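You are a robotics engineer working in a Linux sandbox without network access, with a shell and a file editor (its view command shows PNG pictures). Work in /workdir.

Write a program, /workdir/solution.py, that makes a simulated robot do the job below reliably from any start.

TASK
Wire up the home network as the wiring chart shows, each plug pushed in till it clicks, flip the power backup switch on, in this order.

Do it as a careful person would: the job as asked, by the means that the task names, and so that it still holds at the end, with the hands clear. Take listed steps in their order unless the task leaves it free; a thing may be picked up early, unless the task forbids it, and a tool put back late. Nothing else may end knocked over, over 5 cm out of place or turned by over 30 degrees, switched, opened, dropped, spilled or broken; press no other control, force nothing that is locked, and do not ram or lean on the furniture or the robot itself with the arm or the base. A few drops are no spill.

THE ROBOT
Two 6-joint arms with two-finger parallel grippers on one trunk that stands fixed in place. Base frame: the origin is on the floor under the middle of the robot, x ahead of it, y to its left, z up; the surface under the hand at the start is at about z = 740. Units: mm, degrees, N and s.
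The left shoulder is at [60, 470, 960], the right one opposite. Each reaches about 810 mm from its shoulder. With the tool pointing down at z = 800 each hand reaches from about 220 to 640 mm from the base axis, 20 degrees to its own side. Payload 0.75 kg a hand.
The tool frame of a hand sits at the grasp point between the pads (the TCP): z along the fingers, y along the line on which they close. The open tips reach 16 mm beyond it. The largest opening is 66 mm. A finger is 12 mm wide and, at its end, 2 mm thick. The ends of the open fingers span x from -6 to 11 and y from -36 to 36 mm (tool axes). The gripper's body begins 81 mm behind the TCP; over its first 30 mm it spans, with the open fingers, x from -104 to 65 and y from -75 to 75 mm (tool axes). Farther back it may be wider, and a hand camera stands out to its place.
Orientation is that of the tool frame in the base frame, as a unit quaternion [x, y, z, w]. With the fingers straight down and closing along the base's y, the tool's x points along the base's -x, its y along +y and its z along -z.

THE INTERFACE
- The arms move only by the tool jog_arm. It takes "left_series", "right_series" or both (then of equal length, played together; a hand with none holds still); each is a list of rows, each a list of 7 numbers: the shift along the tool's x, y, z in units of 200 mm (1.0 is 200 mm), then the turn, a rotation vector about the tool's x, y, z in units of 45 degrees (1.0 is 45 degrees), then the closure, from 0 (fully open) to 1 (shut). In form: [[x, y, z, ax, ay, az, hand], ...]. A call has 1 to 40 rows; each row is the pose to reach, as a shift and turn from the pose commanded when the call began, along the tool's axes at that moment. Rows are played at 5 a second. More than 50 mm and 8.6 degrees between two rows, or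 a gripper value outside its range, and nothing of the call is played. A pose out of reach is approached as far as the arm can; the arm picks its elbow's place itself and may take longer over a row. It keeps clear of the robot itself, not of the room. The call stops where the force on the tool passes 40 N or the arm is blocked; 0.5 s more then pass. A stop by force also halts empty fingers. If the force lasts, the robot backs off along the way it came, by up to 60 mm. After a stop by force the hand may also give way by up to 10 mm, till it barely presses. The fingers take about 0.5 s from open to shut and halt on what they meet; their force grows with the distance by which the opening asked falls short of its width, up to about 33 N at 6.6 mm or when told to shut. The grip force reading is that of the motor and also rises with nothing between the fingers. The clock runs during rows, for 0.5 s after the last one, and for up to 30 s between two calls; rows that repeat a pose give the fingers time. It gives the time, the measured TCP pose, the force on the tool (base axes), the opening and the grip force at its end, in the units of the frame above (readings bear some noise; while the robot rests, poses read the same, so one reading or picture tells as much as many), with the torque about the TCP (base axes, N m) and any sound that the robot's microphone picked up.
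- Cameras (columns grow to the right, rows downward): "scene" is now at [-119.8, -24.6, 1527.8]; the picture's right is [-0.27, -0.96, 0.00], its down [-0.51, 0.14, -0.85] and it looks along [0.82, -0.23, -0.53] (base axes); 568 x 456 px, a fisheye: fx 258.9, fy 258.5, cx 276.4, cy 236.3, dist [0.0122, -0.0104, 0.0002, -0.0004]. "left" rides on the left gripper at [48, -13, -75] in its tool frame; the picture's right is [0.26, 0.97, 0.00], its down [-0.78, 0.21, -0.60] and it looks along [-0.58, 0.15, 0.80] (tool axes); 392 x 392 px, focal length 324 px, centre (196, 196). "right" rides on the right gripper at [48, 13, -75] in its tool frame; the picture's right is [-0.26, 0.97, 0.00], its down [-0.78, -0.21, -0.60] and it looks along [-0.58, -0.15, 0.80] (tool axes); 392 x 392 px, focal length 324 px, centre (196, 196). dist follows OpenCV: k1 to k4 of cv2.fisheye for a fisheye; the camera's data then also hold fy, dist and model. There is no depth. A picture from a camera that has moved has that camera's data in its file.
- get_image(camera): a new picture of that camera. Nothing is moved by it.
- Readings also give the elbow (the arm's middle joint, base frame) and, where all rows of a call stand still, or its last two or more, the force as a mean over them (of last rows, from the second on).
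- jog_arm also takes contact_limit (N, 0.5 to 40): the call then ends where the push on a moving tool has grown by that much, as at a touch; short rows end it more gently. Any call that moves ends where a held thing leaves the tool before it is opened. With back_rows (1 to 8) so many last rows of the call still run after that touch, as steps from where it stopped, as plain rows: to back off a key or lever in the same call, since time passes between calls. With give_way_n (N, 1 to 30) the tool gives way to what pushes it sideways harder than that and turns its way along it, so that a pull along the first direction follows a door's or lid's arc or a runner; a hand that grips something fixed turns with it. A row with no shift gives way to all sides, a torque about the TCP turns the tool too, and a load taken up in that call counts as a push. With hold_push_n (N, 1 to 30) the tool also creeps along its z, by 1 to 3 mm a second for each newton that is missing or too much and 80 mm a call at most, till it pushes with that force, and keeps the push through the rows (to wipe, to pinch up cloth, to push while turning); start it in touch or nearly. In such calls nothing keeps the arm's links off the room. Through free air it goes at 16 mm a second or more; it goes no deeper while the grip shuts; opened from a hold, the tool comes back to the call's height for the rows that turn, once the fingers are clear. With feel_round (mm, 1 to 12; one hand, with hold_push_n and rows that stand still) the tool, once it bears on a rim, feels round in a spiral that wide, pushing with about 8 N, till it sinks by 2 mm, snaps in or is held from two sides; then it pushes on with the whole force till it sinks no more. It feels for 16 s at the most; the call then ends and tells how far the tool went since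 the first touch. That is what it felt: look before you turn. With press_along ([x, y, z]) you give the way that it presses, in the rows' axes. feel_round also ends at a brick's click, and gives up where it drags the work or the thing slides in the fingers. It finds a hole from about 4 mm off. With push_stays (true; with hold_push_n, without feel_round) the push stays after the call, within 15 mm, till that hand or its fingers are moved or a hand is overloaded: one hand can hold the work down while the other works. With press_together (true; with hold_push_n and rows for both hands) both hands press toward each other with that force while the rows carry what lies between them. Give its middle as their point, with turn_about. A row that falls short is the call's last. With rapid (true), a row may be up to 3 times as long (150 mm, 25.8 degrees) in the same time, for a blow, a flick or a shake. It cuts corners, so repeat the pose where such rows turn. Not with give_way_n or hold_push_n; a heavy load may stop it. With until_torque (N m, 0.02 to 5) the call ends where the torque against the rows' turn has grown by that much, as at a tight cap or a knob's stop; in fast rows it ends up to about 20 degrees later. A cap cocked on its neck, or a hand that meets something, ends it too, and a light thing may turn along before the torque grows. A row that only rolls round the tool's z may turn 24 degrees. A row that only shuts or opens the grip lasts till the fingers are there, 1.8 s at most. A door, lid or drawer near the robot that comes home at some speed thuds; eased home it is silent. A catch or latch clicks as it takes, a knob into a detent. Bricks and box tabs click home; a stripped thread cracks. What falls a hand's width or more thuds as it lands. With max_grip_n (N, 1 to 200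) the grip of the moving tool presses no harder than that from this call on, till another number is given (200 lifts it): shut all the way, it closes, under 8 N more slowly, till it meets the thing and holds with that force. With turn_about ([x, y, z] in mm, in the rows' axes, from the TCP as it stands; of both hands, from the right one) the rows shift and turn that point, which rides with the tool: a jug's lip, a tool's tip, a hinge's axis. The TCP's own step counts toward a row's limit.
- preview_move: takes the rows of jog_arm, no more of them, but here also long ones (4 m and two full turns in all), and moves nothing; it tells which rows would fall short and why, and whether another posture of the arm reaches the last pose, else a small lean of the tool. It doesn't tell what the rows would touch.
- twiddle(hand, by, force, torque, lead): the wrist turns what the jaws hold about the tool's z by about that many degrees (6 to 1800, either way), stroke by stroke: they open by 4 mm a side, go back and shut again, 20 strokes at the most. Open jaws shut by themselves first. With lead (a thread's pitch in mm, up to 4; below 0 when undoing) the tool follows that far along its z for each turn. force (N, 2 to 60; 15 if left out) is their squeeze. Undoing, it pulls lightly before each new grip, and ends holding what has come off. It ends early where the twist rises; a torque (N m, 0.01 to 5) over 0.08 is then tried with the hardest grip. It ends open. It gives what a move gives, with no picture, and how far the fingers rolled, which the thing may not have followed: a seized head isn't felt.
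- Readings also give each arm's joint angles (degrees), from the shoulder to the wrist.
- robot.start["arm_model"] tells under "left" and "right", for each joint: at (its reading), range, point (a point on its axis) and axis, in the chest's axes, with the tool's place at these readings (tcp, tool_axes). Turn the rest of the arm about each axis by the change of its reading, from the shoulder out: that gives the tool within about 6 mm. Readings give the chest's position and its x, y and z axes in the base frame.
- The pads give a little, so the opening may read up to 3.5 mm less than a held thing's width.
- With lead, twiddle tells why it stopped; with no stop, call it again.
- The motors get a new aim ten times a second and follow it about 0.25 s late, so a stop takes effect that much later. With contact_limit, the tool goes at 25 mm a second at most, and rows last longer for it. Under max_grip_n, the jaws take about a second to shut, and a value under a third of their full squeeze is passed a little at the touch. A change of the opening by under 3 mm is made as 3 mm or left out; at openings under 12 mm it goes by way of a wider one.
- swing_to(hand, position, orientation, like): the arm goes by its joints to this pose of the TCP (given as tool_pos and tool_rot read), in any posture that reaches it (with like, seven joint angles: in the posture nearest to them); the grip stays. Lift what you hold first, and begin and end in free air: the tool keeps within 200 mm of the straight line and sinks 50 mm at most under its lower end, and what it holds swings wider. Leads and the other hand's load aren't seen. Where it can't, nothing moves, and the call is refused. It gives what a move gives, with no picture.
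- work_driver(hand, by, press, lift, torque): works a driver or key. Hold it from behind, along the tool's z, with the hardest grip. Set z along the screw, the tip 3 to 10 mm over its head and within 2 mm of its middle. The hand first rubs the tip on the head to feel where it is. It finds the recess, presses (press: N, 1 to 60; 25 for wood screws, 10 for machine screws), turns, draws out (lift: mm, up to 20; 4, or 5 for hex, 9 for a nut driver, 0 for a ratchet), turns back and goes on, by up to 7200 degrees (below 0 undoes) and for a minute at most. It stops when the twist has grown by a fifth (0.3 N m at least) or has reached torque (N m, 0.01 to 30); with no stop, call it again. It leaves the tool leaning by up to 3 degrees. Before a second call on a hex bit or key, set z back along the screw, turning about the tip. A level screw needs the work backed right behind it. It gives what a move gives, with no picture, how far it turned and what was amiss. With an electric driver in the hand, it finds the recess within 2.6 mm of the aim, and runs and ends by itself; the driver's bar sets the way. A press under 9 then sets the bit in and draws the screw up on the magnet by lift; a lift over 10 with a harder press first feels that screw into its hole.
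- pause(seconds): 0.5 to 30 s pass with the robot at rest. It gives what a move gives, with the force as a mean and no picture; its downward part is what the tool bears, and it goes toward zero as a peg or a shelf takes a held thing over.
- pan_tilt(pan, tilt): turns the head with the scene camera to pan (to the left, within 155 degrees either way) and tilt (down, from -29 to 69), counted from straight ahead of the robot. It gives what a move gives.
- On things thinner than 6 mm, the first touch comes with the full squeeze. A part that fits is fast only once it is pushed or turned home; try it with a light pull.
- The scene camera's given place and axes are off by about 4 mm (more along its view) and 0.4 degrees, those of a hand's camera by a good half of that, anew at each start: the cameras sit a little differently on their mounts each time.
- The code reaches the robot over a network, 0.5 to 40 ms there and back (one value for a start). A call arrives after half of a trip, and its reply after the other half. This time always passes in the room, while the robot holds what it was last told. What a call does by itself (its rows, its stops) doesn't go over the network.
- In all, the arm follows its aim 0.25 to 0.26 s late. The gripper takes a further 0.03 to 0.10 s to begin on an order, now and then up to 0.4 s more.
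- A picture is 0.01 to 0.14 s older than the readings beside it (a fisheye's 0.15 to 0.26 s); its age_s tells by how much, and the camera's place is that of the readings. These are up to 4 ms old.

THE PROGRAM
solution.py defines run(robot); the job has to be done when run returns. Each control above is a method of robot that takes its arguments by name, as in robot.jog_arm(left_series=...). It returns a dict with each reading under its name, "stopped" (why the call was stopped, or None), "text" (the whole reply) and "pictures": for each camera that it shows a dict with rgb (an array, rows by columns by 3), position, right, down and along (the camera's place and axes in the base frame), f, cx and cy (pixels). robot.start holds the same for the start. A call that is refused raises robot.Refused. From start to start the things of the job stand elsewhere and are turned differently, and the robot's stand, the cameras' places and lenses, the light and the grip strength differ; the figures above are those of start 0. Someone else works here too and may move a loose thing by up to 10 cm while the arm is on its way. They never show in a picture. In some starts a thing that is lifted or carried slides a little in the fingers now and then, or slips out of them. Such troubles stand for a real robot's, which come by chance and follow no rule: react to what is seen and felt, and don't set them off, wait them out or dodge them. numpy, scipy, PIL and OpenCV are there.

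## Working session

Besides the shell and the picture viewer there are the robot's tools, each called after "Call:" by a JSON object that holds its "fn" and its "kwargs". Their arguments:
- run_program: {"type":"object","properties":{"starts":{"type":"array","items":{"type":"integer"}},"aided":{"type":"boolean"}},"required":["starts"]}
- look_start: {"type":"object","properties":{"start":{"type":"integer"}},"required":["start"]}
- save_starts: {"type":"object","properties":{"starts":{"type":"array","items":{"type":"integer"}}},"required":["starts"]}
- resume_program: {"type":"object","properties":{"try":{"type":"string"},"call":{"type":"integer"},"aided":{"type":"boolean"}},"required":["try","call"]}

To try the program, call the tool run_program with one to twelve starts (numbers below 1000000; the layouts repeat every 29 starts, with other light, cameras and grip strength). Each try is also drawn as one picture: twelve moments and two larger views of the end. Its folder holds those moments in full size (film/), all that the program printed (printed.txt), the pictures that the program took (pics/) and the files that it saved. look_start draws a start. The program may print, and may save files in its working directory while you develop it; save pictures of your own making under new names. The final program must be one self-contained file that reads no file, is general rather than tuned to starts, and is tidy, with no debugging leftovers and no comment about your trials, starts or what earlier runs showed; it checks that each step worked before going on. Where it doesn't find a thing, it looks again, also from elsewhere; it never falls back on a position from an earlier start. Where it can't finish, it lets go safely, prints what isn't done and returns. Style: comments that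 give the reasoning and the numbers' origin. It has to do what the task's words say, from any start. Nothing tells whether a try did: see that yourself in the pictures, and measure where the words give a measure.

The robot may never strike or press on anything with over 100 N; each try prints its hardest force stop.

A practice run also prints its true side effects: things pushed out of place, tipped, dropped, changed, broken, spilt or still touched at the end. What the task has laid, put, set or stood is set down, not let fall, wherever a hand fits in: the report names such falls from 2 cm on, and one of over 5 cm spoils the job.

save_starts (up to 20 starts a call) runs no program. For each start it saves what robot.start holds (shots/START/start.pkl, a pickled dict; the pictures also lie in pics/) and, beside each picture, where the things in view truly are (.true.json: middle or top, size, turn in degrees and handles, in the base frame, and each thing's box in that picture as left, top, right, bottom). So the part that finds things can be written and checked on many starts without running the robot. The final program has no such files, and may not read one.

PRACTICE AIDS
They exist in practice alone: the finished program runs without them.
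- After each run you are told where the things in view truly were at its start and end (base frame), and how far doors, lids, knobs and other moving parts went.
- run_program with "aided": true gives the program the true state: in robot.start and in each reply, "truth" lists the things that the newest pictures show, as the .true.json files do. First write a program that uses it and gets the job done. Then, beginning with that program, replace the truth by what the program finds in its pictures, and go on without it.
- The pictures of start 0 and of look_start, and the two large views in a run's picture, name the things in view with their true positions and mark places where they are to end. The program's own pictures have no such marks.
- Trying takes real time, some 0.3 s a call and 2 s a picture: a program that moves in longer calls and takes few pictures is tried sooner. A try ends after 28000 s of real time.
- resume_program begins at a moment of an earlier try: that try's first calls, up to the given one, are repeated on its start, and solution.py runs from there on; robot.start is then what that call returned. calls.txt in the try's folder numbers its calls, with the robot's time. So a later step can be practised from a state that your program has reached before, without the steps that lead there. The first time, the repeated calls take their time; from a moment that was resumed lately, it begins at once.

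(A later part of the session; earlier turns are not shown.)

View /workdir/runs/046_start2421/film.png

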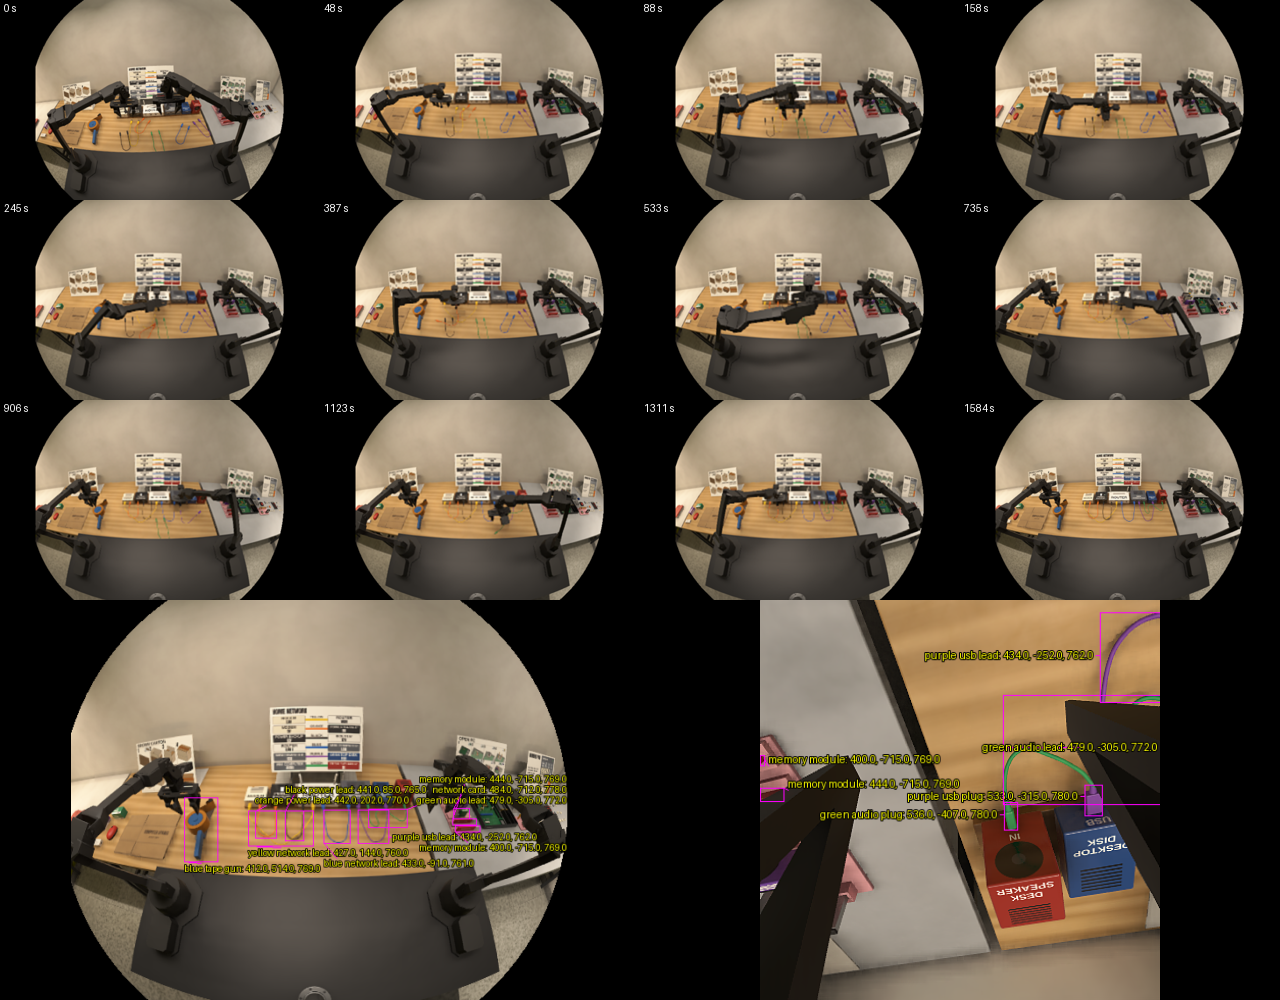

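```bash
cd /workdir && cp -r src src_046 && sed -n 1,540p src/p5_job.py
```

```text
# ------------------------------------------------------------------------------------------------
# The job
# ------------------------------------------------------------------------------------------------
# The rocker switch, by triangulation: its near end, which is pressed for on, and the red mark on
# its far end when it is off and when it is on.
ROCKER, MARK_OFF, MARK_ON = np.array([(51, 160, 75), (66, 160, 74.2), (64, 160, 77.5)])
# A plug in the fingers: its pose in the tool frame, as last seen and when the fingers had just
# shut; the socket that it is meant for; and its pose where it was taken.
Held = namedtuple('Held', 'colour pose gripped socket origin')


class Job:
    def __init__(self, robot):
        self.robot = robot
        self.arms = [Arm(robot, hand, pose()) for hand in ('left', 'right')]
        self.active = None
        self.middle = 0.0               # the row's y straight ahead of the robot
        self.seated = {}                # socket: colour
        self.loose = []                 # Sightings
        self.traces = {colour: np.zeros(PLAN.shape[:2], np.float32) for colour in CHART}
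        self.bad_pinches = []           # places at which a cable could not be gripped
        self.spots = {colour: [] for colour in CHART}   # where plugs have been laid down
        self.held = None
        self.switched = False

    # ---- getting to know the place

    def prepare(self):
        """Finds the row, then lets each arm learn its errors from pictures of it."""
        for arm in self.arms:           # out of the scene camera's way
            arm.move(tool_pose((300, 420 * arm.side, TABLE_Z + 310)))
        for pan, tilt in ((0, 48), (-15, 40), (15, 55)):
            self.robot.pan_tilt(pan=pan, tilt=tilt)
            row, score = find_row(self.robot.get_image(camera='scene')['pictures']['scene'])
            if score > .6:
                break
        else:
            raise Setback('the row of devices was not found')
        self.middle = -row[1, 3]
        for arm in self.arms:
            arm.row = row
            arm.adopt(arm.errors)
        for arm in self.arms[::-1]:
            self.use(arm)
            self.calibrate(arm)

    def calibrate(self, arm):
        # From high and safe to low and close, with all joints at various angles.
        views = [tool_pose((x, self.middle + y * arm.side, z), yaw * arm.side, pitch)
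                 for x, y, z, yaw, pitch in (
                     (-150, 250, 170, 0, 10), (-100, 330, 130, -25, 5), (-110, 300, 70, -20, 30),
                     (-80, 200, 65, 20, 20), (-140, 130, 120, 25, 25), (-90, 60, 110, -20, 25),
                     (-60, 30, 60, 0, 35), (-160, 50, 70, -15, 20))]
        arm.move(views[0])
        pictures = []
        for opening in (30, FULL_OPENING):
            arm.grip(opening)
            pictures.append((arm.picture(), arm.opening))
        arm.measure_mount(pictures)
        for view in views:
            arm.move(view)
            arm.orient(arm.picture(), arm.unhidden())
        if len(arm.fixes) < 5:
            raise Setback(f'the {arm.hand} hand could not make out the row')

    def park(self, arm):
        arm.travel(tool_pose((-220, self.middle + 420 * arm.side, 250)))

    def use(self, arm):
        """Only one arm works at a time; the other waits high up on its own side."""
        if self.active not in (None, arm):
            self.park(self.active)
        self.active = arm

    # ---- looking

    def observe(self, sockets_too=False):
        """Takes a picture with the working hand, and learns from the row in it."""
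        arm = self.active
        rgb, known = arm.picture(), arm.unhidden()
        for socket, colour in self.seated.items():
            known &= ~silhouette(arm.camera, colour, home(socket), 4)
        own = self.held and silhouette(arm.camera, self.held.colour, arm.tool @ self.held.pose, 8)
        arm.orient(rgb, known & ~own if self.held else known)
        if sockets_too:
            return View(rgb, arm.camera, arm.unhidden(), raised=True)
        return View(rgb, arm.camera, known, raised=bool(self.held))

    def face(self, point, distance, yaws=(0,), arms=None, steepest=-20):
        """Brings a hand's camera over a point, as steeply as it can be.  Tells whether one can."""
        arms = arms or sorted(self.arms, key=lambda arm: -arm.side * (point[1] - self.middle))
        for pitch, turned, arm in ((p, y, a) for p in range(steepest, 41, 10) for a in arms
                                   for y in (*yaws, -25 * a.side)):
            tool = tool_pose((0, 0, 0), turned, pitch)
            # The fingers hide the lower part of the picture, so the point goes above its middle.
            tool = pose(point - apply(tool @ arm.mount, (0, -.1 * distance, distance))) @ tool
            if tool[2, 3] > 65 and arm.reaches(tool) and not collides(
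                    tool, FULL_OPENING, obstacles(self.seated), 12):
                self.use(arm)
                arm.travel(tool)
                if arm.opening < 50:
                    arm.grip(FULL_OPENING)
                return True
        return False

    def look(self, point, *how):
        """Looks down on a point and notes what lies around it.  Returns the View, or None."""
        if not self.face(np.array(point, float), *how):
            return None
        view = self.observe()
        seen = view.at(view.table, plan_at(CABLE)) > .9
        for colour, trace in self.traces.items():
            trace[seen] = view.at(view.lead[colour], plan_at(CABLE))[seen]
        found = [plug for colour in CHART if self.open_sockets(colour)
                 for plug in view.loose_plugs(colour)]
        self.loose = found + [old for old in self.loose if not view.shows(old.pose)
                              and not any(same_plug(new, old) for new in found)]
        return view

    def open_sockets(self, colour):
        return [socket for socket in CHART[colour][1:] if socket not in self.seated]

    def anchors(self, colour):
        """The places where a lead's cable comes out of its seated plugs."""
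        return [np.array([-BODY - SLEEVE, SOCKET_Y[socket]])
                for socket in CHART[colour][1:] if socket in self.seated]

    def sighted(self, colour):
        return [plug for plug in self.loose if plug.colour == colour]

    def forget(self, colour):
        self.loose = [plug for plug in self.loose if plug.colour != colour]
        self.traces[colour][:] = 0

    def missing(self, colour):
        return len(self.sighted(colour)) < len(self.open_sockets(colour))

    def search(self, colour, places):
        """Looks at one place after another till no loose plug of this colour is missing."""
        for x, y in places:
            if self.missing(colour):
                self.look((x, y, 0), 290)

    def sweep(self, colour, yaw):
        """Searches the whole table, first along the lead's cable and before its socket."""
        self.forget(colour)
        socket = circle((-130, SOCKET_Y[self.open_sockets(colour)[0]]), 2)
        unseen = (np.abs(PLAN - (-170, 5)) < (155, 435)).all(-1)
        for _ in range(20):
            if not (self.missing(colour) and unseen.any()):
                return
            away = distance_to((self.traces[colour] >= .5) | socket)
            x, y = PLAN[unseen][away[unseen].argmin()]
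            unseen &= ~circle((x, y), 50)
            view = self.look((np.clip(x, -250, -60), y, 0), 290, [yaw])
            if view:                    # a plug is found only where 30 mm show all round it
                hidden = view.at(view.known, plan_at(CABLE)) < .9
                unseen &= widened(hidden, 30) | ~circle(view.camera[:2, 3], 300)

    def survey(self):
        # Pictures from 290 mm span 340 mm, so places 150 mm apart show everything twice.
        for y in np.arange(370, -400, -150):
            for x in (-250, -115):
                self.look((x, y, 0), 290)

    def course(self, colour):
        """The places that a lead covers: the largest patch of its colour, bridged where others
        cross it.  That leaves out shadows which pass for black."""
        mask = cv2.morphologyEx(np.uint8(self.traces[colour] > .5), cv2.MORPH_OPEN, np.ones((2, 2)))
        labels = cv2.connectedComponents(cv2.dilate(mask, np.ones((17, 17))))[1] * mask
        return PLAN[labels == np.bincount(labels[labels > 0], minlength=2)[1:].argmax() + 1]

    def clutter(self, colour):
        """A map of what is in a lead's way: the other leads, and all under the finished ones."""
        others = sum(trace for name, trace in self.traces.items() if name != colour)
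        loops = [under_loop(name) for name in CHART
                 if name != colour and not self.open_sockets(name)]
        return np.clip(others + sum(loops), 0, 1)

    # ---- dragging leads into the open

    def open_end(self, colour):
        """The place midway between a loose lead's plugs."""
        plugs, course = [plug.pose[:2, 3] for plug in self.sighted(colour)], self.course(colour)
        if len(plugs) != 2:             # an untouched lead has them toward the row
            plugs = course[course[:, 0] > course[:, 0].max() - 50]
        return np.mean(plugs, 0)

    def pinch_pose(self, arm, yaw, pitch, place, leans):
        """The hand on a cable; near the robot it has to lean away from the trunk.  Or None."""
        tools = (pinch(place, yaw, pitch, lean) for lean in leans)
        return next((tool for tool in tools if arm.reaches(tool, WRIST_REACH - 10)
                     and not collides(tool, 20, obstacles(self.seated))), None)

    def ways_to_pinch(self, place, direction, arms):
        """The arms, yaws and pitches with which a cable can be pinched, best first."""
        # Of the two ways round, the hand takes the one that points away from its own side.
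        ways = [(arm, wrapped(2 * (direction + 70 * arm.side)) / 2 - 70 * arm.side, pitch)
                for pitch in (0, 20, -20, 35)
                for arm in sorted(arms, key=lambda arm: -arm.side * (place[1] - self.middle))]
        # Leaning by more than 10 degrees, the upper finger would pass over the cable.
        return [way for way in ways if self.pinch_pose(*way, place, (0, 10)) is not None]

    def pinches(self, colour, merit):
        """Places to pinch a cable and its direction there, best first.

        Their merit is given for each place of the lead's course, as mm from its ends.
        """
        course = self.course(colour)
        if len(course) < 400:           # less than a third of a lead
            return
        merit = (merit - 400 * on_plan(cv2.blur(self.clutter(colour), (25, 25)), course)
                 - 5 * np.maximum(0, EDGE - course[:, 0]))
        for place in self.bad_pinches:
            merit[np.linalg.norm(course - place, axis=1) < 15] = 0
        while merit.max() > 80:         # nearer to an end, the lead no longer follows as a whole
            near = np.linalg.norm(course - course[merit.argmax()], axis=1) < 11
            merit[near] = 0
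            place = course[near].mean(0)
            yield place, direction_of(np.linalg.svd(course[near] - place)[2][0])

    def useful_drags(self, colour, bend, avoid):
        """The drags that leave a lead's plugs easier to take than now, best first.

        The lead has to get off the places that are marked in the map `avoid`.
        """
        course, front, clutter = self.course(colour), self.open_end(colour), self.clutter(colour)
        away = np.linalg.norm(course - bend, axis=1)
        ends = course[away > min(np.linalg.norm(front - bend), away.max()) - 35]
        crowding, others = cv2.blur(clutter, (41, 41)), widened(clutter, 12)
        sockets = np.array([(0, SOCKET_Y[socket]) for socket in CHART[colour][1:]])
        _, helper, pitch = self.inserters(colour, CHART[colour][1])[0]

        def trouble(drag):
            plugs, whole = dragged(ends[::8], drag), dragged(course[::8], drag)
            middle = dragged(front, drag)
            tool = tool_pose((*plugs.mean(0), 20), direction_of(middle - drag.places[-1]), pitch)
            # When the first end is plugged in, the other one is pulled to within 220 mm of it.
            way = max(sockets - middle, key=np.linalg.norm)
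            pulled = plugs + way * max(0, 1 - 220 / np.linalg.norm(way))
            return (30 * on_plan(crowding, plugs, 1).mean() + 6 * on_plan(clutter, whole, 1).mean()
                    + 2.5 * on_plan(crowding, pulled, 1).mean()
                    + max(0, np.linalg.norm(way) - 270) / 60
                    + ramp(helper.stretch(tool), WRIST_REACH - 60, WRIST_REACH)
                    + 3 * ramp(plugs[:, 0].min(), EDGE + 70, EDGE + 20)
                    + min(5, on_plan(avoid, whole).sum()))

        def effort(drag):
            sweeping = np.mean([on_plan(others, dragged(course[::8], drag, k)).mean()
                                for k in range(11, 32, 4)])
            return (1 + np.linalg.norm(np.diff(drag.places, axis=0), axis=1).sum() / 600
                    + drag.squeeze / 15 + 10 * sweeping)

        as_it_lies = trouble(Drag([bend], [0], 0))
        options = sorted(((trouble(drag) + effort(drag), drag) for drag in drags(bend, front)),
                         key=lambda option: option[0])
        return [drag for cost, drag in options[:25] if cost < as_it_lies]

    def plan_drag(self, colour, avoid, arms):
        """The arm and its poses for dragging a lead to a better place, or None."""
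        if not len(self.course(colour)):
            return None
        away = np.linalg.norm(self.course(colour) - self.open_end(colour), axis=1)
        pinches = ((bend, self.ways_to_pinch(bend, direction, arms))
                   for bend, direction in self.pinches(colour, away))
        for bend, ways in islice((pinch for pinch in pinches if pinch[1]), 3):
            options = self.useful_drags(colour, bend, avoid)
            if not options:
                break
            for drag, (arm, yaw, pitch) in product(options, ways):
                tools = (self.pinch_pose(arm, yaw + drag.turns[k], pitch, drag.places[k],
                                         (0, 10, 20, 30)) for k in (31, 23, 15, 7, 0))
                tools = list(takewhile(lambda tool: tool is not None, tools))
                if len(tools) == 5:
                    return arm, tools[::-1]
        return None

    def draw_out(self, colour, avoid):
        """Drags a lead by its bend, if that helps.  Tells whether it touched the lead."""
        plan = self.plan_drag(colour, avoid, self.arms)
        if plan:
            arm, tools = plan
            self.look((*tools[0][:2, 3], 0), 220, [arm.yaw(tools[0])], [arm])
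            plan = self.plan_drag(colour, avoid, [arm])
        if plan is None:
            return False
        arm, tools = plan
        front = self.open_end(colour)
        end = self.drag(colour, arm, tools, 18)     # the fingertips pass over loose plugs
        plugs = apply(end @ inverse(tools[0]), (*front, 0))[:2]
        self.look((*(end[:2, 3] + 2 * plugs) / 3, 0), 290)
        self.look((*(2 * end[:2, 3] + plugs) / 3, 0), 290)
        self.search(colour, [plugs, front])
        return True

    def drag(self, colour, arm, tools, height):
        """Pinches a cable at the first pose and takes it through the others, lifted by `height`.

        Returns the pose at which it was let go.
        """
        try:
            self.hover(arm, tools[0], height + 12)
            self.come_down(Grasp(0, arm, pose((0, 0, -1)) @ tools[0], 18, None), CABLE + 3)
            arm.grip(0)
            if not 1 < arm.opening < CABLE + 2:
                raise Setback(f'the fingers closed to {arm.opening:.1f} mm on the cable')
            for tool in tools:
                if np.linalg.norm(difference(pose((0, 0, height)) @ tool, arm.tool)) > 10:
                    arm.move(pose((0, 0, height)) @ tool, step=12)
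            arm.move(pose((0, 0, 5)) @ tools[-1], step=5)
        except Setback as setback:
            print(f'{colour} lead: {setback}')
            self.bad_pinches.append(tools[0][:2, 3])
        end = arm.tool
        self.forget(colour)
        self.let_go()
        return end

    def make_room(self, colour, tries, mishaps):
        """Drags a lead into the open, or another one off its plugs.  Tells whether it did."""
        # Only a plug, or cables side by side, fill two thirds of such a square.
        plugs = cv2.blur(self.traces[colour], (13, 13)) > .67
        hampered = plugs & self.missing(colour)
        for plug in self.sighted(colour):
            # Dragging may tangle leads, so a plug that is only hemmed in is first tried from above.
            if min(place[0] for place in finger_places(plug)) > (2 if mishaps else 3.2):
                hampered |= circle(plug.pose[:2, 3], BODY / 2)
        jobs = [] if keyed(colour) else [(colour, np.zeros_like(plugs))]
        jobs += [(other, widened(plugs, 25)) for other in CHART
                 if other != colour and (self.traces[other] * widened(hampered, 9)).sum() > 25]
        for name, avoid in jobs:
            if len(self.open_sockets(name)) == 2 and tries[name] < 3:
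                tries[name] += 1
                if self.draw_out(name, avoid):
                    return True
        return False

    # ---- getting past finished leads

    def finished(self):
        """A map of the leads that are plugged in at both ends."""
        return sum(trace * (not self.open_sockets(colour)) for colour, trace in self.traces.items())

    def loops_beside(self, socket):
        """The finished leads, but for those that hang round this socket."""
        return [colour for colour in CHART if not self.open_sockets(colour) and np.prod(
            [SOCKET_Y[end] - SOCKET_Y[socket] for end in CHART[colour][1:]]) > 0]

    def caught(self, plug, socket):
        """How far (mm) behind a plug's middle it or its cable last passes under such a lead, or 0.

        A plug that is carried off from there hooks that lead and pulls it out of its socket.
        """
        own = self.traces[plug.colour]
        places = cable_behind(own, plug.pose)[0]
        places = np.vstack([np.linspace(plug.pose[:2, 3], places[0], 24, False),
                            *np.linspace(places[:-1], places[1:], 5, False, axis=1)])
        loops = sum((self.traces[colour] for colour in self.loops_beside(socket)), 0 * own)
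        under = np.flatnonzero((on_plan(loops, places) > .5) & (on_plan(own, places) < .5))
        return under[-1] if len(under) > 1 else 0

    def trapped(self, plug):
        """Whether a finished lead hangs over a plug or close behind it.  If the plug were lifted,
        that would lodge between the slanting fingers and the stiff sleeve."""
        # A cable that hangs 30 mm high appears up to 20 mm away from where it is.
        line = apply(plug.pose, lattice(np.arange(-40, 31), [0], [0]))
        return on_plan(self.finished(), line[:, :2]).max() > .5

    def tugs(self, plug, socket):
        """Pulls that bring a plug back to where its cable lies clear: place, direction and end."""
        places, yaws = cable_behind(self.traces[plug.colour], plug.pose)
        others = np.uint8(sum(self.traces.values()) > .5)
        cv2.polylines(others, [np.int32(places - PLAN[0, 0])[:, ::-1].copy()], False, 0, 10)
        behind = BODY / 2 + SLEEVE + 5 * np.arange(len(places))
        finished = self.finished()
        costs = (40 * on_plan(cv2.blur(np.float32(others), (31, 31)), places, 1) + behind / 80
                 + 3 * ramp(places[:, 0], -90, -40)
                 + 9 * (on_plan(self.traces[plug.colour], places) < .5)
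                 + 9 * on_plan(widened(finished, 14), places)
                 + 9 * (behind < max(self.caught(plug, socket), behind[0]) + 25))
        for place in self.bad_pinches:
            costs[np.linalg.norm(places - place, axis=1) < 15] = 9
        for k in takewhile(lambda k: costs[k] < 6, np.argsort(costs)):
            # A cable that is taken over a finished lead, and runs on under it, hooks that lead.
            line = places[k] + toward(yaws[k]) * np.arange(min(behind[k] + 40, 145))[:, None]
            free = np.argmax(np.r_[on_plan(finished, line) > .5, True]) - 25
            end = places[k] + toward(yaws[k]) * free
            # The shortest leads are 335 mm long; a fifth of what is left has to stay slack.
            if free >= 40 and EDGE < end[0] < -60 and all(
                    np.linalg.norm(end - anchor)
                    < max(np.linalg.norm(places[k] - anchor), .8 * (335 - behind[k]))
                    for anchor in self.anchors(plug.colour)):
                yield places[k], yaws[k], end

    def swings(self, colour):
        """Pulls that swing a half-wired lead round its socket, so that its plug trails behind."""
        (anchor,), (socket,) = self.anchors(colour), self.open_sockets(colour)
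        away = np.linalg.norm(self.course(colour) - anchor, axis=1)
        # Nearer to the socket than 230 mm, the cable may be off the table.
        for place, direction in self.pinches(colour, 230 - abs(away - 230)):
            end = anchor + .9 * turn(z=40 * outward(colour, socket))[:2, :2] @ (place - anchor)
            yield place, direction, np.clip(end, (EDGE + 40, -400), (-120, 400))

    def plan_pull(self, pulls):
        """The arm and its poses for the first of these pulls that can be made, or None."""
        for place, direction, end in pulls:
            for way in self.ways_to_pinch(place, direction, self.arms):
                tools = [self.pinch_pose(*way, point, (0, 10)) for point in (place, end)]
                if tools[1] is not None:
                    return way[0], tools
        return None

    def pull(self, colour, pulls):
        """Moves a plug by pulling on its cable.  Tells whether it touched the lead."""
        places = [plug.pose[:2, 3] for plug in self.sighted(colour)]
        plan = self.plan_pull(pulls)
        if plan is None:
            return False
        arm, tools = plan
        self.drag(colour, arm, tools, 35)           # the fingertips pass over hanging cables
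        self.look((*tools[0][:2, 3], 0), 290)
        self.search(colour, places + [tools[1][:2, 3]])
        return True

    def tug(self, plug, socket):
        self.look(apply(plug.pose, (-80, 0, 0)), 220)
        return self.pull(plug.colour, self.tugs(plug, socket))

    def swing(self, colour):
        """Brings a plug into the open that is hidden, wedged or over the table's edge."""
        for place, _, _ in islice(self.swings(colour), 1):
            self.look((*place, 0), 220)
        return self.pull(colour, self.swings(colour))

    def carrying(self, place, yaw):
        """The hand's pose with the held plug's cable hanging down at a place, or as near it as the
        arm gets.  The cable's stiffness carries it 80 mm back; tipping the plug up adds reach."""
        arm = self.active
        for shift, share, tip in product(range(0, 501, 25), (1, .5, 0), (0, 20, 40)):
            plug = (pose(np.add(place, (0, shift * arm.side, 0)), turn(z=share * yaw))
                    @ pose((80 - .75 * tip, 0, 0), turn(y=-tip)))
            if arm.reaches(plug @ inverse(self.held.pose)):
                return plug @ inverse(self.held.pose)
        raise Setback('the lead can\'t be lifted out')

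    def lift_out(self):
        """Lifts the held lead till it hangs free, which slips it out of the others and untwists it,
        and lays it out behind the finished ones.  Returns where its free end is to be expected."""
        arm, (colour, held, _, socket, origin) = self.active, self.held
        height, side, end = HANGING[CHART[colour][0]], outward(colour, socket), SOCKET_Y[socket]
        if arm not in (way[1] for way in self.inserters(colour, socket)):
            side, end = -arm.side, self.middle - 150 * arm.side     # toward the other arm
        start = hanging_place(end, side)
        arm.travel(self.carrying((-240, origin[1, 3], height), 0), 70)
        arm.move(self.carrying((-270, start, height), 70 * side))
        arm.call('pause', seconds=3)    # the lead swings by 80 mm, and comes to rest in that time
        # Going aside about as fast as down, the hand lays the cable out without a coil.
        arm.move(self.carrying((-170, start + 260 * side, 75), 60 * side))
        self.held = self.held._replace(origin=arm.tool @ held)
        return landing(end, side)

    # ---- choosing

    def inserters(self, colour, socket):
        """The arms and pitches with which a plug can be pushed into a socket, best first."""
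        ways = []
        for arm, pitch in product(self.arms, PITCHES):
            tool = home(socket) @ hold(colour, pitch)
            cost = abs(pitch - PITCHES[0]) / 100 + max(0, arm.stretch(tool) - 555) / 25
            if cost < 1.7 and arm.reaches(tool, 600) and not collides(tool, 20, obstacles([])):
                ways.append((cost, arm, pitch))
        return sorted(ways, key=lambda way: way[0])

    def socket_for(self, plug):
        """The socket that a plug is to go to, and what that costs."""
        colour, sockets = plug.colour, self.open_sockets(plug.colour)
        others = [other.pose for other in self.sighted(colour) if other is not plug]
        rest = [other[:2, 3] for other in others] or self.course(colour)
        if len(sockets) == 1 or not len(rest):
            return sockets[0], 3 * bool(self.caught(plug, sockets[0]))
        # A lead keeps the bend of its U, so the left end gets the left socket.  Otherwise the lead
        # is twisted, and then it rolls the other plug over or stands up in a coil.
        left = turn(z=heading(plug.pose))[:2, 1]
        side = int(np.copysign(1, (plug.pose[:2, 3] - np.mean(rest, 0)) @ left))
        socket, later = sockets[::side]
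        if CHART[colour][0] == 'jack':  # this lead is limp, and has no room beside the speaker
            return sockets[1], .5 * (side > 0)
        if self.liftable(colour):
            crowding = cv2.blur(self.clutter(colour), (101, 101))
            cramped = 290 - abs(SOCKET_Y[socket] - hanging_place(SOCKET_Y[socket], side))
            return socket, 5 * on_plan(crowding, landing(SOCKET_Y[socket], side))[0] + cramped / 30
        # Carried across the U's other leg, 62 mm away, the plug would lay its cable over that.
        leg = others[0] if others else plug.pose @ pose((0, -62 * side, 0))
        crossing = ramp(-side * (inverse(leg) @ home(socket))[1, 3], -62, 28)
        # Once one end is in, the other can't be laid just anywhere, so the easy socket comes last.
        return socket, (12 * crossing + 5 * self.inserters(colour, later)[0][0]
                        + 3 * bool(self.caught(plug, socket)))

    def liftable(self, colour):
        """Whether a lead may be lifted out: it is loose, and its plugs have no upper side."""
        return not keyed(colour) and len(self.open_sockets(colour)) == 2

    def plan_grasp(self, plug, socket, arms=None):
        """The cheapest grasp of a loose plug, or None."""
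        boxes = obstacles(self.seated)
        ways = [(*way, socket) for way in self.inserters(plug.colour, socket)]
        ways += [(2 + abs(pitch - 26) / 100, arm, pitch, None) for arm in self.arms
                 for pitch in (26, 34, 42, 10, 0, -15)]
        # Beside a seated plug the fingers may push on its cable and loosen it; right under it,
        # where that is stiff, they would lever it out.
        x, y = plug.pose[:2, 3]
        aside = min((abs(y - SOCKET_Y[taken]) for taken in self.seated), default=99)
        risk = 4 * (x > -85 and aside < 22) + 5 * (x > -70 and aside < 9)
        # A plug that is gripped only by its top is not held well enough to be pushed in.
        options = [(risk + cost + effort, arm, aim if low < CABLE else None,
                    (pitch, along, low, room))
                   for cost, along, low, room in finger_places(plug)
                   for effort, arm, pitch, aim in ways if arm in (arms or self.arms)]
        for cost, arm, aim, how in sorted(options, key=lambda option: option[0]):
            tool, opening = tool_at(plug, *how)
            if (arm.stretch(tool) < WRIST_REACH and not collides(tool, opening, boxes)
                    and arm.reaches(tool)
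                    and arm.reaches(pose((0, 0, 30)) @ tool, WRIST_REACH + 5)):
                return Grasp(cost, arm, tool, opening, aim)
        return None

    def choose(self, colour, close):
        """The end of a lead to take next, its socket and its grasp; None for what there isn't."""
        choices = [(100, None, None, None)]
        for plug in self.sighted(colour):
            socket, cost = self.socket_for(plug)
            grasp = self.plan_grasp(plug, socket)
            # A plug in the close view needs no second look.
            cost += (grasp.cost if grasp else 50) - .6 * (plug.view is close)
            choices.append((cost, plug, socket, grasp))
        return min(choices, key=lambda choice: choice[0])[1:]

    # ---- taking and laying down
```

```bash
cd /workdir && cat src/p1_row.py
```

```text
# ------------------------------------------------------------------------------------------------
# A drawing of the row, to be laid over pictures
# ------------------------------------------------------------------------------------------------
# The bold sans-serif of the labels as pen strokes on a cap height of 100: advance, left and right
# end of the ink, strokes.  A point marked ~ is the control point of a curve.
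GLYPHS = {
    'A': (105, 3, 102, '13,-3 52,108|53,108 92,-3|26,33 79,33'),
    'B': (105, 10, 99, '20,0 20,100|20,92 56,92 ~82,92 82,72 ~82,52 56,52 20,52'
                       '|58,52 ~88,52 88,30 ~88,8 58,8 20,8'),
    'C': (105, 6, 101, '89,72 ~82,93 56,93 ~17,93 17,50 ~17,7 56,7 ~81,7 91,30'),
    'D': (105, 10, 99, '20,0 20,100|20,92 48,92 ~88,92 88,50 ~88,8 50,8 20,8'),
    'E': (97, 10, 90, '20,0 20,100|20,92 90,92|20,51 78,51|20,8 90,8'),
    'I': (40, 10, 31, '20,0 20,100'),
    'K': (105, 10, 104, '20,0 20,100|26,42 90,104|50,58 94,-4'),
    'L': (89, 10, 84, '20,0 20,100|20,8 90,8'),
    'M': (121, 10, 111, '19,0 19,100|27,100 60,0 94,100|102,100 102,0'),
    'N': (105, 10, 95, '19,0 19,100|24,100 82,0|86,0 86,100'),
    'O': (113, 6, 107, '56,93 ~17,93 17,50 ~17,7 56,7 ~96,7 96,50 ~96,93 56,93'),
    'P': (97, 10, 92, '20,0 20,100|20,92 53,92 ~81,92 81,68 ~81,43 54,43 20,43'),
    'R': (105, 10, 102, '20,0 20,100|20,92 58,92 ~85,92 85,69 ~85,46 58,46 20,46|62,46 92,-3'),
    'S': (97, 4, 91, '78,77 ~74,93 49,93 ~19,93 19,73 ~19,58 49,52 ~81,46 81,28 ~81,7 48,7 '
                     '~20,7 15,24'),
    'T': (89, 2, 87, '44,0 44,100|0,92 90,92'),
    'U': (105, 9, 96, '19,100 19,40 ~19,7 52,7 ~86,7 86,40 86,100'),
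    'V': (97, 1, 96, '11,103 48,-3 86,103'),
    'W': (137, 0, 137, '10,103 38,-3 68,103 99,-3 127,103'),
    '1': (81, 9, 77, '44,0 44,100|42,95 14,77|5,7 80,7'),
    '2': (81, 5, 75, '16,76 ~19,93 41,93 ~64,93 64,72 ~64,60 42,43 ~20,27 14,7 80,7'),
    '9': (81, 5, 75, '65,62 ~60,41 38,41 ~15,41 15,67 ~15,93 39,93 ~65,93 65,51 ~65,7 39,7 '
                     '~22,7 18,19'),
    ' ': (40, 0, 0, ''),
}
TEXELS = 4                      # per mm; a little finer than the closest picture resolves
Face = namedtuple('Face', 'corner across down texture')


def lettering(word):
    """The ink of a word as a 0/1 image, cut to its extent."""
    letters = []
    for letter in word:
        advance, left, right, strokes = GLYPHS[letter]
        ink = np.zeros((130, advance), np.uint8)
        for stroke in filter(None, strokes.split('|')):
            line, control = [], None
            for token in stroke.split():
                point = np.array(token.lstrip('~').split(','), float)
                if token[0] == '~':
                    control = point
                elif control is None:
                    line.append(point)
                else:
                    t = np.linspace(0, 1, 9)[1:, None]
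                    line.extend((1 - t) ** 2 * line[-1] + 2 * t * (1 - t) * control + t * t * point)
                    control = None
            # Stretching by 1.3 makes the level strokes thinner than the upright ones, as in print.
            line = np.array(line) * [1, -1.3] + [-.5, 129.5]
            cv2.polylines(ink, [np.round(line * 8).astype(np.int32)], False, 1, 20, shift=3)
        ink[:, :left] = ink[:, right:] = 0
        letters.append(ink)
    ink = np.hstack(letters)
    used = np.flatnonzero(ink.any(0))
    return ink[:, used[0]:used[-1] + 1].astype(np.float32)


def paint(texture, ink, y, up, width, height, shade):
    """Prints ink with its middle y left of the texture's middle and `up` from its lower edge."""
    size = (round(2 * width * TEXELS), round(2 * height * TEXELS))
    ink = np.pad(cv2.resize(ink, size, interpolation=cv2.INTER_AREA), 4)
    ink = cv2.GaussianBlur(ink, (0, 0), .8)
    scale = np.array([width, height]) * TEXELS / size
    middle = np.array([texture.shape[1] / 2 - y * TEXELS, texture.shape[0] - up * TEXELS]) - .5
    place = np.c_[np.diag(scale), middle - scale * (np.array(ink.shape[::-1]) - 1) / 2]
    texture += (shade - texture) * cv2.warpAffine(ink, place, texture.shape[::-1])


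def row_boxes():
    """The board and the devices, each as a list of textured faces."""
    def plain(shade, rows=1, columns=1):
        return np.full((round(rows * TEXELS), round(columns * TEXELS)), shade, np.float32)

    def box(corner, width, depth, height, front, top, side):
        corner = np.array(corner, float)
        deep, across, down = np.diag([depth, -width, -height]).astype(float)
        return [Face(corner, across, down, front), Face(corner + deep, across, -deep, top),
                Face(corner + deep, -deep, down, side), Face(corner + across, deep, down, side)]

    disc = (np.hypot(*np.mgrid[-99.5:100, -99.5:100]) < 100).astype(np.float32)
    boxes = [box((4.7, 338, BOARD), 776, 110, BOARD, plain(.25), plain(.3), plain(.25))]
    for name, d in DEVICES.items():
        # Light comes from above, so fronts are darker than tops, and sides darker still.
        front, top = plain(.75 * d.grey, d.height, d.width), plain(1.05 * d.grey, d.depth, d.width)
        for word, behind, height, width in d.top:
            paint(top, lettering(word), 0, behind, width, height, d.ink)
        up = SOCKET_Z - BOARD
        for word, y, kind, height, width in d.front:
            paint(front, lettering(word), y, up + 16.3, width, height, .75 * d.ink)
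            shape = disc if kind in ('dc', 'jack') else np.ones((8, 8), np.float32)
            paint(front, shape, y, up, *np.add(HOLES[kind], 1.5), .45)      # the light rim
            paint(front, shape, y, up, *HOLES[kind], .12)
        if name == 'desk speaker':
            paint(front, disc, 0, up + 49.6, 50, 50, .08)                   # cone and dust cap
            paint(front, disc, 0, up + 49.6, 15, 15, .2)
        boxes.append(box((0, d.y + d.width / 2, BOARD + d.height), d.width, d.depth, d.height,
                         front, top, plain(.6 * d.grey)))
    return boxes


ROW = row_boxes()


def draw_row(camera):
    """The row as a hand camera would see it: grey picture and depth (0 beside the row)."""
    size = 2 * PIXELS           # drawn at twice the size against jagged edges
    lens = np.array([[2 * FOCAL, 0, (size - 1) / 2], [0, 2 * FOCAL, (size - 1) / 2], [0, 0, 1]])
    eye, axes = camera[:3, 3], camera[:3, :3]
    picture = np.full((size, size), .5, np.float32)
    number = np.zeros((size, size), np.uint8)
    planes = [np.zeros(3)]
    far_first = sorted(ROW[1:], key=lambda b: -abs((b[0].corner + b[0].across / 2 - eye)[1]))
    for corner, across, down, texture in sum(ROW[:1] + far_first, []):
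        normal = np.cross(down, across)
        if normal @ (eye - corner) <= 0:
            continue
        quad = (corner + np.array([0 * down, across, across + down, down]) - eye) @ axes
        ahead = []              # the outline, cut off 10 mm in front of the lens
        for a, b in zip(quad, np.roll(quad, -1, 0)):
            if a[2] > 10:
                ahead.append(a)
            if (a[2] > 10) != (b[2] > 10):
                ahead.append(a + (b - a) * (10 - a[2]) / (b[2] - a[2]))
        if len(ahead) < 3:
            continue
        outline = np.array(ahead) @ lens.T
        outline = outline[:, :2] / outline[:, 2:]
        x0, y0 = np.clip(outline.min(0).astype(int), 0, size)
        x1, y1 = np.clip(outline.max(0).astype(int) + 2, 0, size)
        if x1 <= x0 or y1 <= y0:
            continue
        u, v = across / texture.shape[1], down / texture.shape[0]
        warp = (np.array([[1, 0, -x0], [0, 1, -y0], [0, 0, 1]]) @ lens @ axes.T
                @ np.c_[u, v, corner - eye + (u + v) / 2])
        shown = cv2.warpPerspective(np.ones(texture.shape, np.uint8), warp, (x1 - x0, y1 - y0),
                                    flags=cv2.INTER_NEAREST) > 0
        if quad[:, 2].min() <= 10:      # what lies behind the lens would come out mirrored
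            inside = np.zeros(shown.shape, np.uint8)
            cv2.fillConvexPoly(inside, np.round(outline - [x0, y0]).astype(np.int32), 1)
            shown &= cv2.dilate(inside, None) > 0
        np.copyto(picture[y0:y1, x0:x1], where=shown, src=cv2.warpPerspective(
            texture, warp, (x1 - x0, y1 - y0), borderMode=cv2.BORDER_REPLICATE))
        number[y0:y1, x0:x1][shown] = len(planes)
        planes.append(normal @ axes / (normal @ (corner - eye)))
    nearness = (np.array(planes, np.float32)[number[::2, ::2]] * PIXEL_RAYS).sum(-1)
    return (cv2.resize(picture, (PIXELS, PIXELS), interpolation=cv2.INTER_AREA),
            np.where(nearness > 0, 1 / np.maximum(nearness, 1e-6), 0))


PIXEL_RAYS = rays(pose(), np.stack(np.mgrid[:PIXELS, :PIXELS][::-1], -1)).astype(np.float32)


# ------------------------------------------------------------------------------------------------
# Where a camera is, judged by the row
# ------------------------------------------------------------------------------------------------
Patch = namedtuple('Patch', 'point pixel scores grain')
Fix = namedtuple('Fix', 'camera information count')


def compare_patches(picture, usable, camera, reach, half):
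    """Correlates small patches of the drawing with the picture, up to `reach` pixels around."""
    drawing, depth = draw_row(camera)
    drawing = cv2.GaussianBlur(drawing, (0, 0), 1.0)
    picture = np.pad(cv2.GaussianBlur(picture, (0, 0), .7), reach, mode='edge')
    gx, gy = cv2.Sobel(drawing, -1, 1, 0) / 8, cv2.Sobel(drawing, -1, 0, 1) / 8
    window = (2 * half + 1,) * 2
    xx, xy, yy = (cv2.blur(g, window) for g in (gx * gx, gx * gy, gy * gy))
    good = cv2.erode((usable & (depth > 0)).astype(np.uint8), np.ones(window), borderValue=0) > 0
    good &= xx + yy > 1e-4      # a plain patch matches anywhere
    patches = []
    for y, x in np.argwhere(good[::half, ::half]) * half:
        scores = cv2.matchTemplate(
            picture[y - half:y + half + 2 * reach + 1, x - half:x + half + 2 * reach + 1],
            drawing[y - half:y + half + 1, x - half:x + half + 1], cv2.TM_CCOEFF_NORMED)
        grain = np.array([[xx[y, x], xy[y, x]], [xy[y, x], yy[y, x]]]) / (xx[y, x] + yy[y, x])
        patches.append(Patch(apply(camera, PIXEL_RAYS[y, x] * depth[y, x]), np.array([x, y]),
                             scores, grain))
    return patches


def best_matches(patches, around, radius, least):
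    """Points of the row, their pixels and 2 x 2 weights (an edge tells nothing along itself)."""
    found = []
    for point, pixel, scores, grain in patches:
        reach = len(scores) // 2
        dy, dx = np.ogrid[-reach:reach + 1, -reach:reach + 1]
        off = ((dx - around[0]) ** 2 + (dy - around[1]) ** 2) / radius ** 2
        j, i = np.unravel_index(np.argmax(np.where(off <= 1, scores - .05 * off, -1)), scores.shape)
        if scores[j, i] < least or not (0 < i < 2 * reach and 0 < j < 2 * reach):
            continue
        s = scores[j - 1:j + 2, i - 1:i + 2].astype(float)      # a paraboloid gives the fraction
        mixed = (s[2, 2] + s[0, 0] - s[0, 2] - s[2, 0]) / 4
        bend = np.array([[s[1, 2] + s[1, 0] - 2 * s[1, 1], mixed],
                         [mixed, s[2, 1] + s[0, 1] - 2 * s[1, 1]]])
        fraction = np.linalg.solve(2e-3 * np.eye(2) - bend,
                                   np.array([s[1, 2] - s[1, 0], s[2, 1] - s[0, 1]]) / 2)
        if np.abs(fraction).max() < 1.5:
            strength, directions = np.linalg.eigh(grain)
            weight = (directions * np.sqrt(np.clip(strength - .08, 0, None))).T
            found.append((point, pixel + [i - reach, j - reach] + fraction,
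                          weight * min(1, np.sqrt(.05 / (1.001 - scores[j, i])))))
    return [np.array(column) for column in zip(*found)]


def fit_camera(matches, camera, expected, doubt, scatter):
    """The camera pose that fits the matches, held to the expected one within doubt (mm, deg)."""
    points, pixels, weights = matches
    stiffness = np.diag(1 / np.repeat(doubt, 3) ** 2.0)
    for k in range(10):
        arm = points - camera[:3, 3]
        q = arm @ camera[:3, :3]
        error = np.einsum('nij,nj->ni', weights, project(camera, points) - pixels)
        miss = np.linalg.norm(error, axis=1)
        # Patches overlap by half, so each bit of the picture is counted four times.
        trust = 1 / np.hypot(1, miss / (scatter * max(1, 8 * .6 ** k))) / scatter / 2
        lens = np.concatenate([np.eye(2) * np.ones((len(q), 1, 1)),
                               -(q[:, :2] / q[:, 2:])[:, :, None]], 2) * FOCAL / q[:, 2:, None]
        by_point = weights @ lens @ camera[:3, :3].T
        slope = np.concatenate([-by_point, np.radians(np.cross(by_point, arm[:, None]))], 2)
        slope = (slope * trust[:, None, None]).reshape(-1, 6)
        information = slope.T @ slope
        pull = slope.T @ (error * trust[:, None]).ravel() + stiffness @ difference(camera, expected)
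        camera = moved(camera, -np.linalg.solve(information + stiffness, pull))
    return Fix(camera, information, int((miss < 2 * scatter).sum()))


def locate_camera(rgb, usable, expected, doubt, reach):
    """A Fix of the camera in the row frame, or None where too little of the row is matched."""
    picture = grey(rgb)
    patches = compare_patches(picture, usable, expected, reach, 14 if reach > 20 else 9)
    if len(patches) < 4:
        return None
    # A wrong pose mostly shifts the whole picture, so the patches vote on one common shift.
    votes = sum(cv2.dilate(np.clip(p.scores - .4, 0, None) ** 2, np.ones((7, 7)))
                * (.05 + np.linalg.eigvalsh(p.grain)[0]) for p in patches)
    shift = np.array(cv2.minMaxLoc(cv2.GaussianBlur(np.float32(votes), (0, 0), 3))[3]) - reach
    matches = best_matches(patches, shift, min(12, reach), .6)
    fix = Fix(expected, None, 0)
    for scatter, reach in [(1.5, 8), (.6, 4), (.3, 0)][0 if reach > 20 else 1:]:
        if not matches or len(matches[0]) < 4:
            return None
        fix = fit_camera(matches, fix.camera, expected, doubt, scatter)
        if reach:
            patches = compare_patches(picture, usable, fix.camera, reach, 8)
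            matches = best_matches(patches, (0, 0), reach, .75)
    return fix if fix.count >= max(4, .2 * len(patches)) else None


def find_row(shot):
    """The row's pose in the base frame from a scene picture, and how well it matches (0 to 1).

    The fisheye picture is turned into that of a hand camera aimed at the table; the drawing is
    slid over it, moved to where it fits best, and drawn again from there.
    """
    eye = np.array(shot['position'])
    row = pose((550, 0, TABLE_Z))       # the search begins straight ahead at arm's length
    along = (row[:3, 3] - eye) / np.linalg.norm(row[:3, 3] - eye)
    right = np.cross(along, [0, 0, 1]) / np.linalg.norm(along[:2])
    camera = pose(eye, np.c_[right, np.cross(along, right), along])
    q = PIXEL_RAYS @ camera[:3, :3].T @ np.c_[shot['right'], shot['down'], shot['along']]
    off_axis = np.hypot(q[..., 0], q[..., 1]) + 1e-9
    angle = np.arctan2(off_axis, q[..., 2])
    angle *= 1 + sum(k * angle ** (2 * n + 2) for n, k in enumerate(shot['dist']))
    picture = sample(grey(shot['rgb']), q[..., :2] * (angle / off_axis)[..., None]
                     * [shot['f'], shot['fy']] + [shot['cx'] - .5, shot['cy'] - .5], .5)
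    picture = np.pad(picture, 60, mode='edge')
    for yaw_step in (6, 3, 1.5, .7):
        tries = []
        for yaw in np.arange(-2, 3) * yaw_step:
            trial = row @ pose(axes=turn(z=yaw))
            drawing, depth = draw_row(inverse(trial) @ camera)
            x, y, w, h = cv2.boundingRect((depth > 0).astype(np.uint8))
            x, y = max(x - 4, 0), max(y - 4, 0)
            drawing = cv2.GaussianBlur(drawing, (0, 0), 1.0)[y:y + h + 8, x:x + w + 8]
            scores = cv2.matchTemplate(picture, drawing, cv2.TM_CCOEFF_NORMED)
            _, score, _, at = cv2.minMaxLoc(scores)
            middle = apply(trial, (30, -45, 60))
            ray = rays(camera, project(camera, middle) + at - [x + 60, y + 60])
            tries.append((score, pose(eye + ray * (middle - eye)[2] / ray[2] - middle) @ trial))
        score, row = max(tries, key=lambda t: t[0])
    return row, score
```

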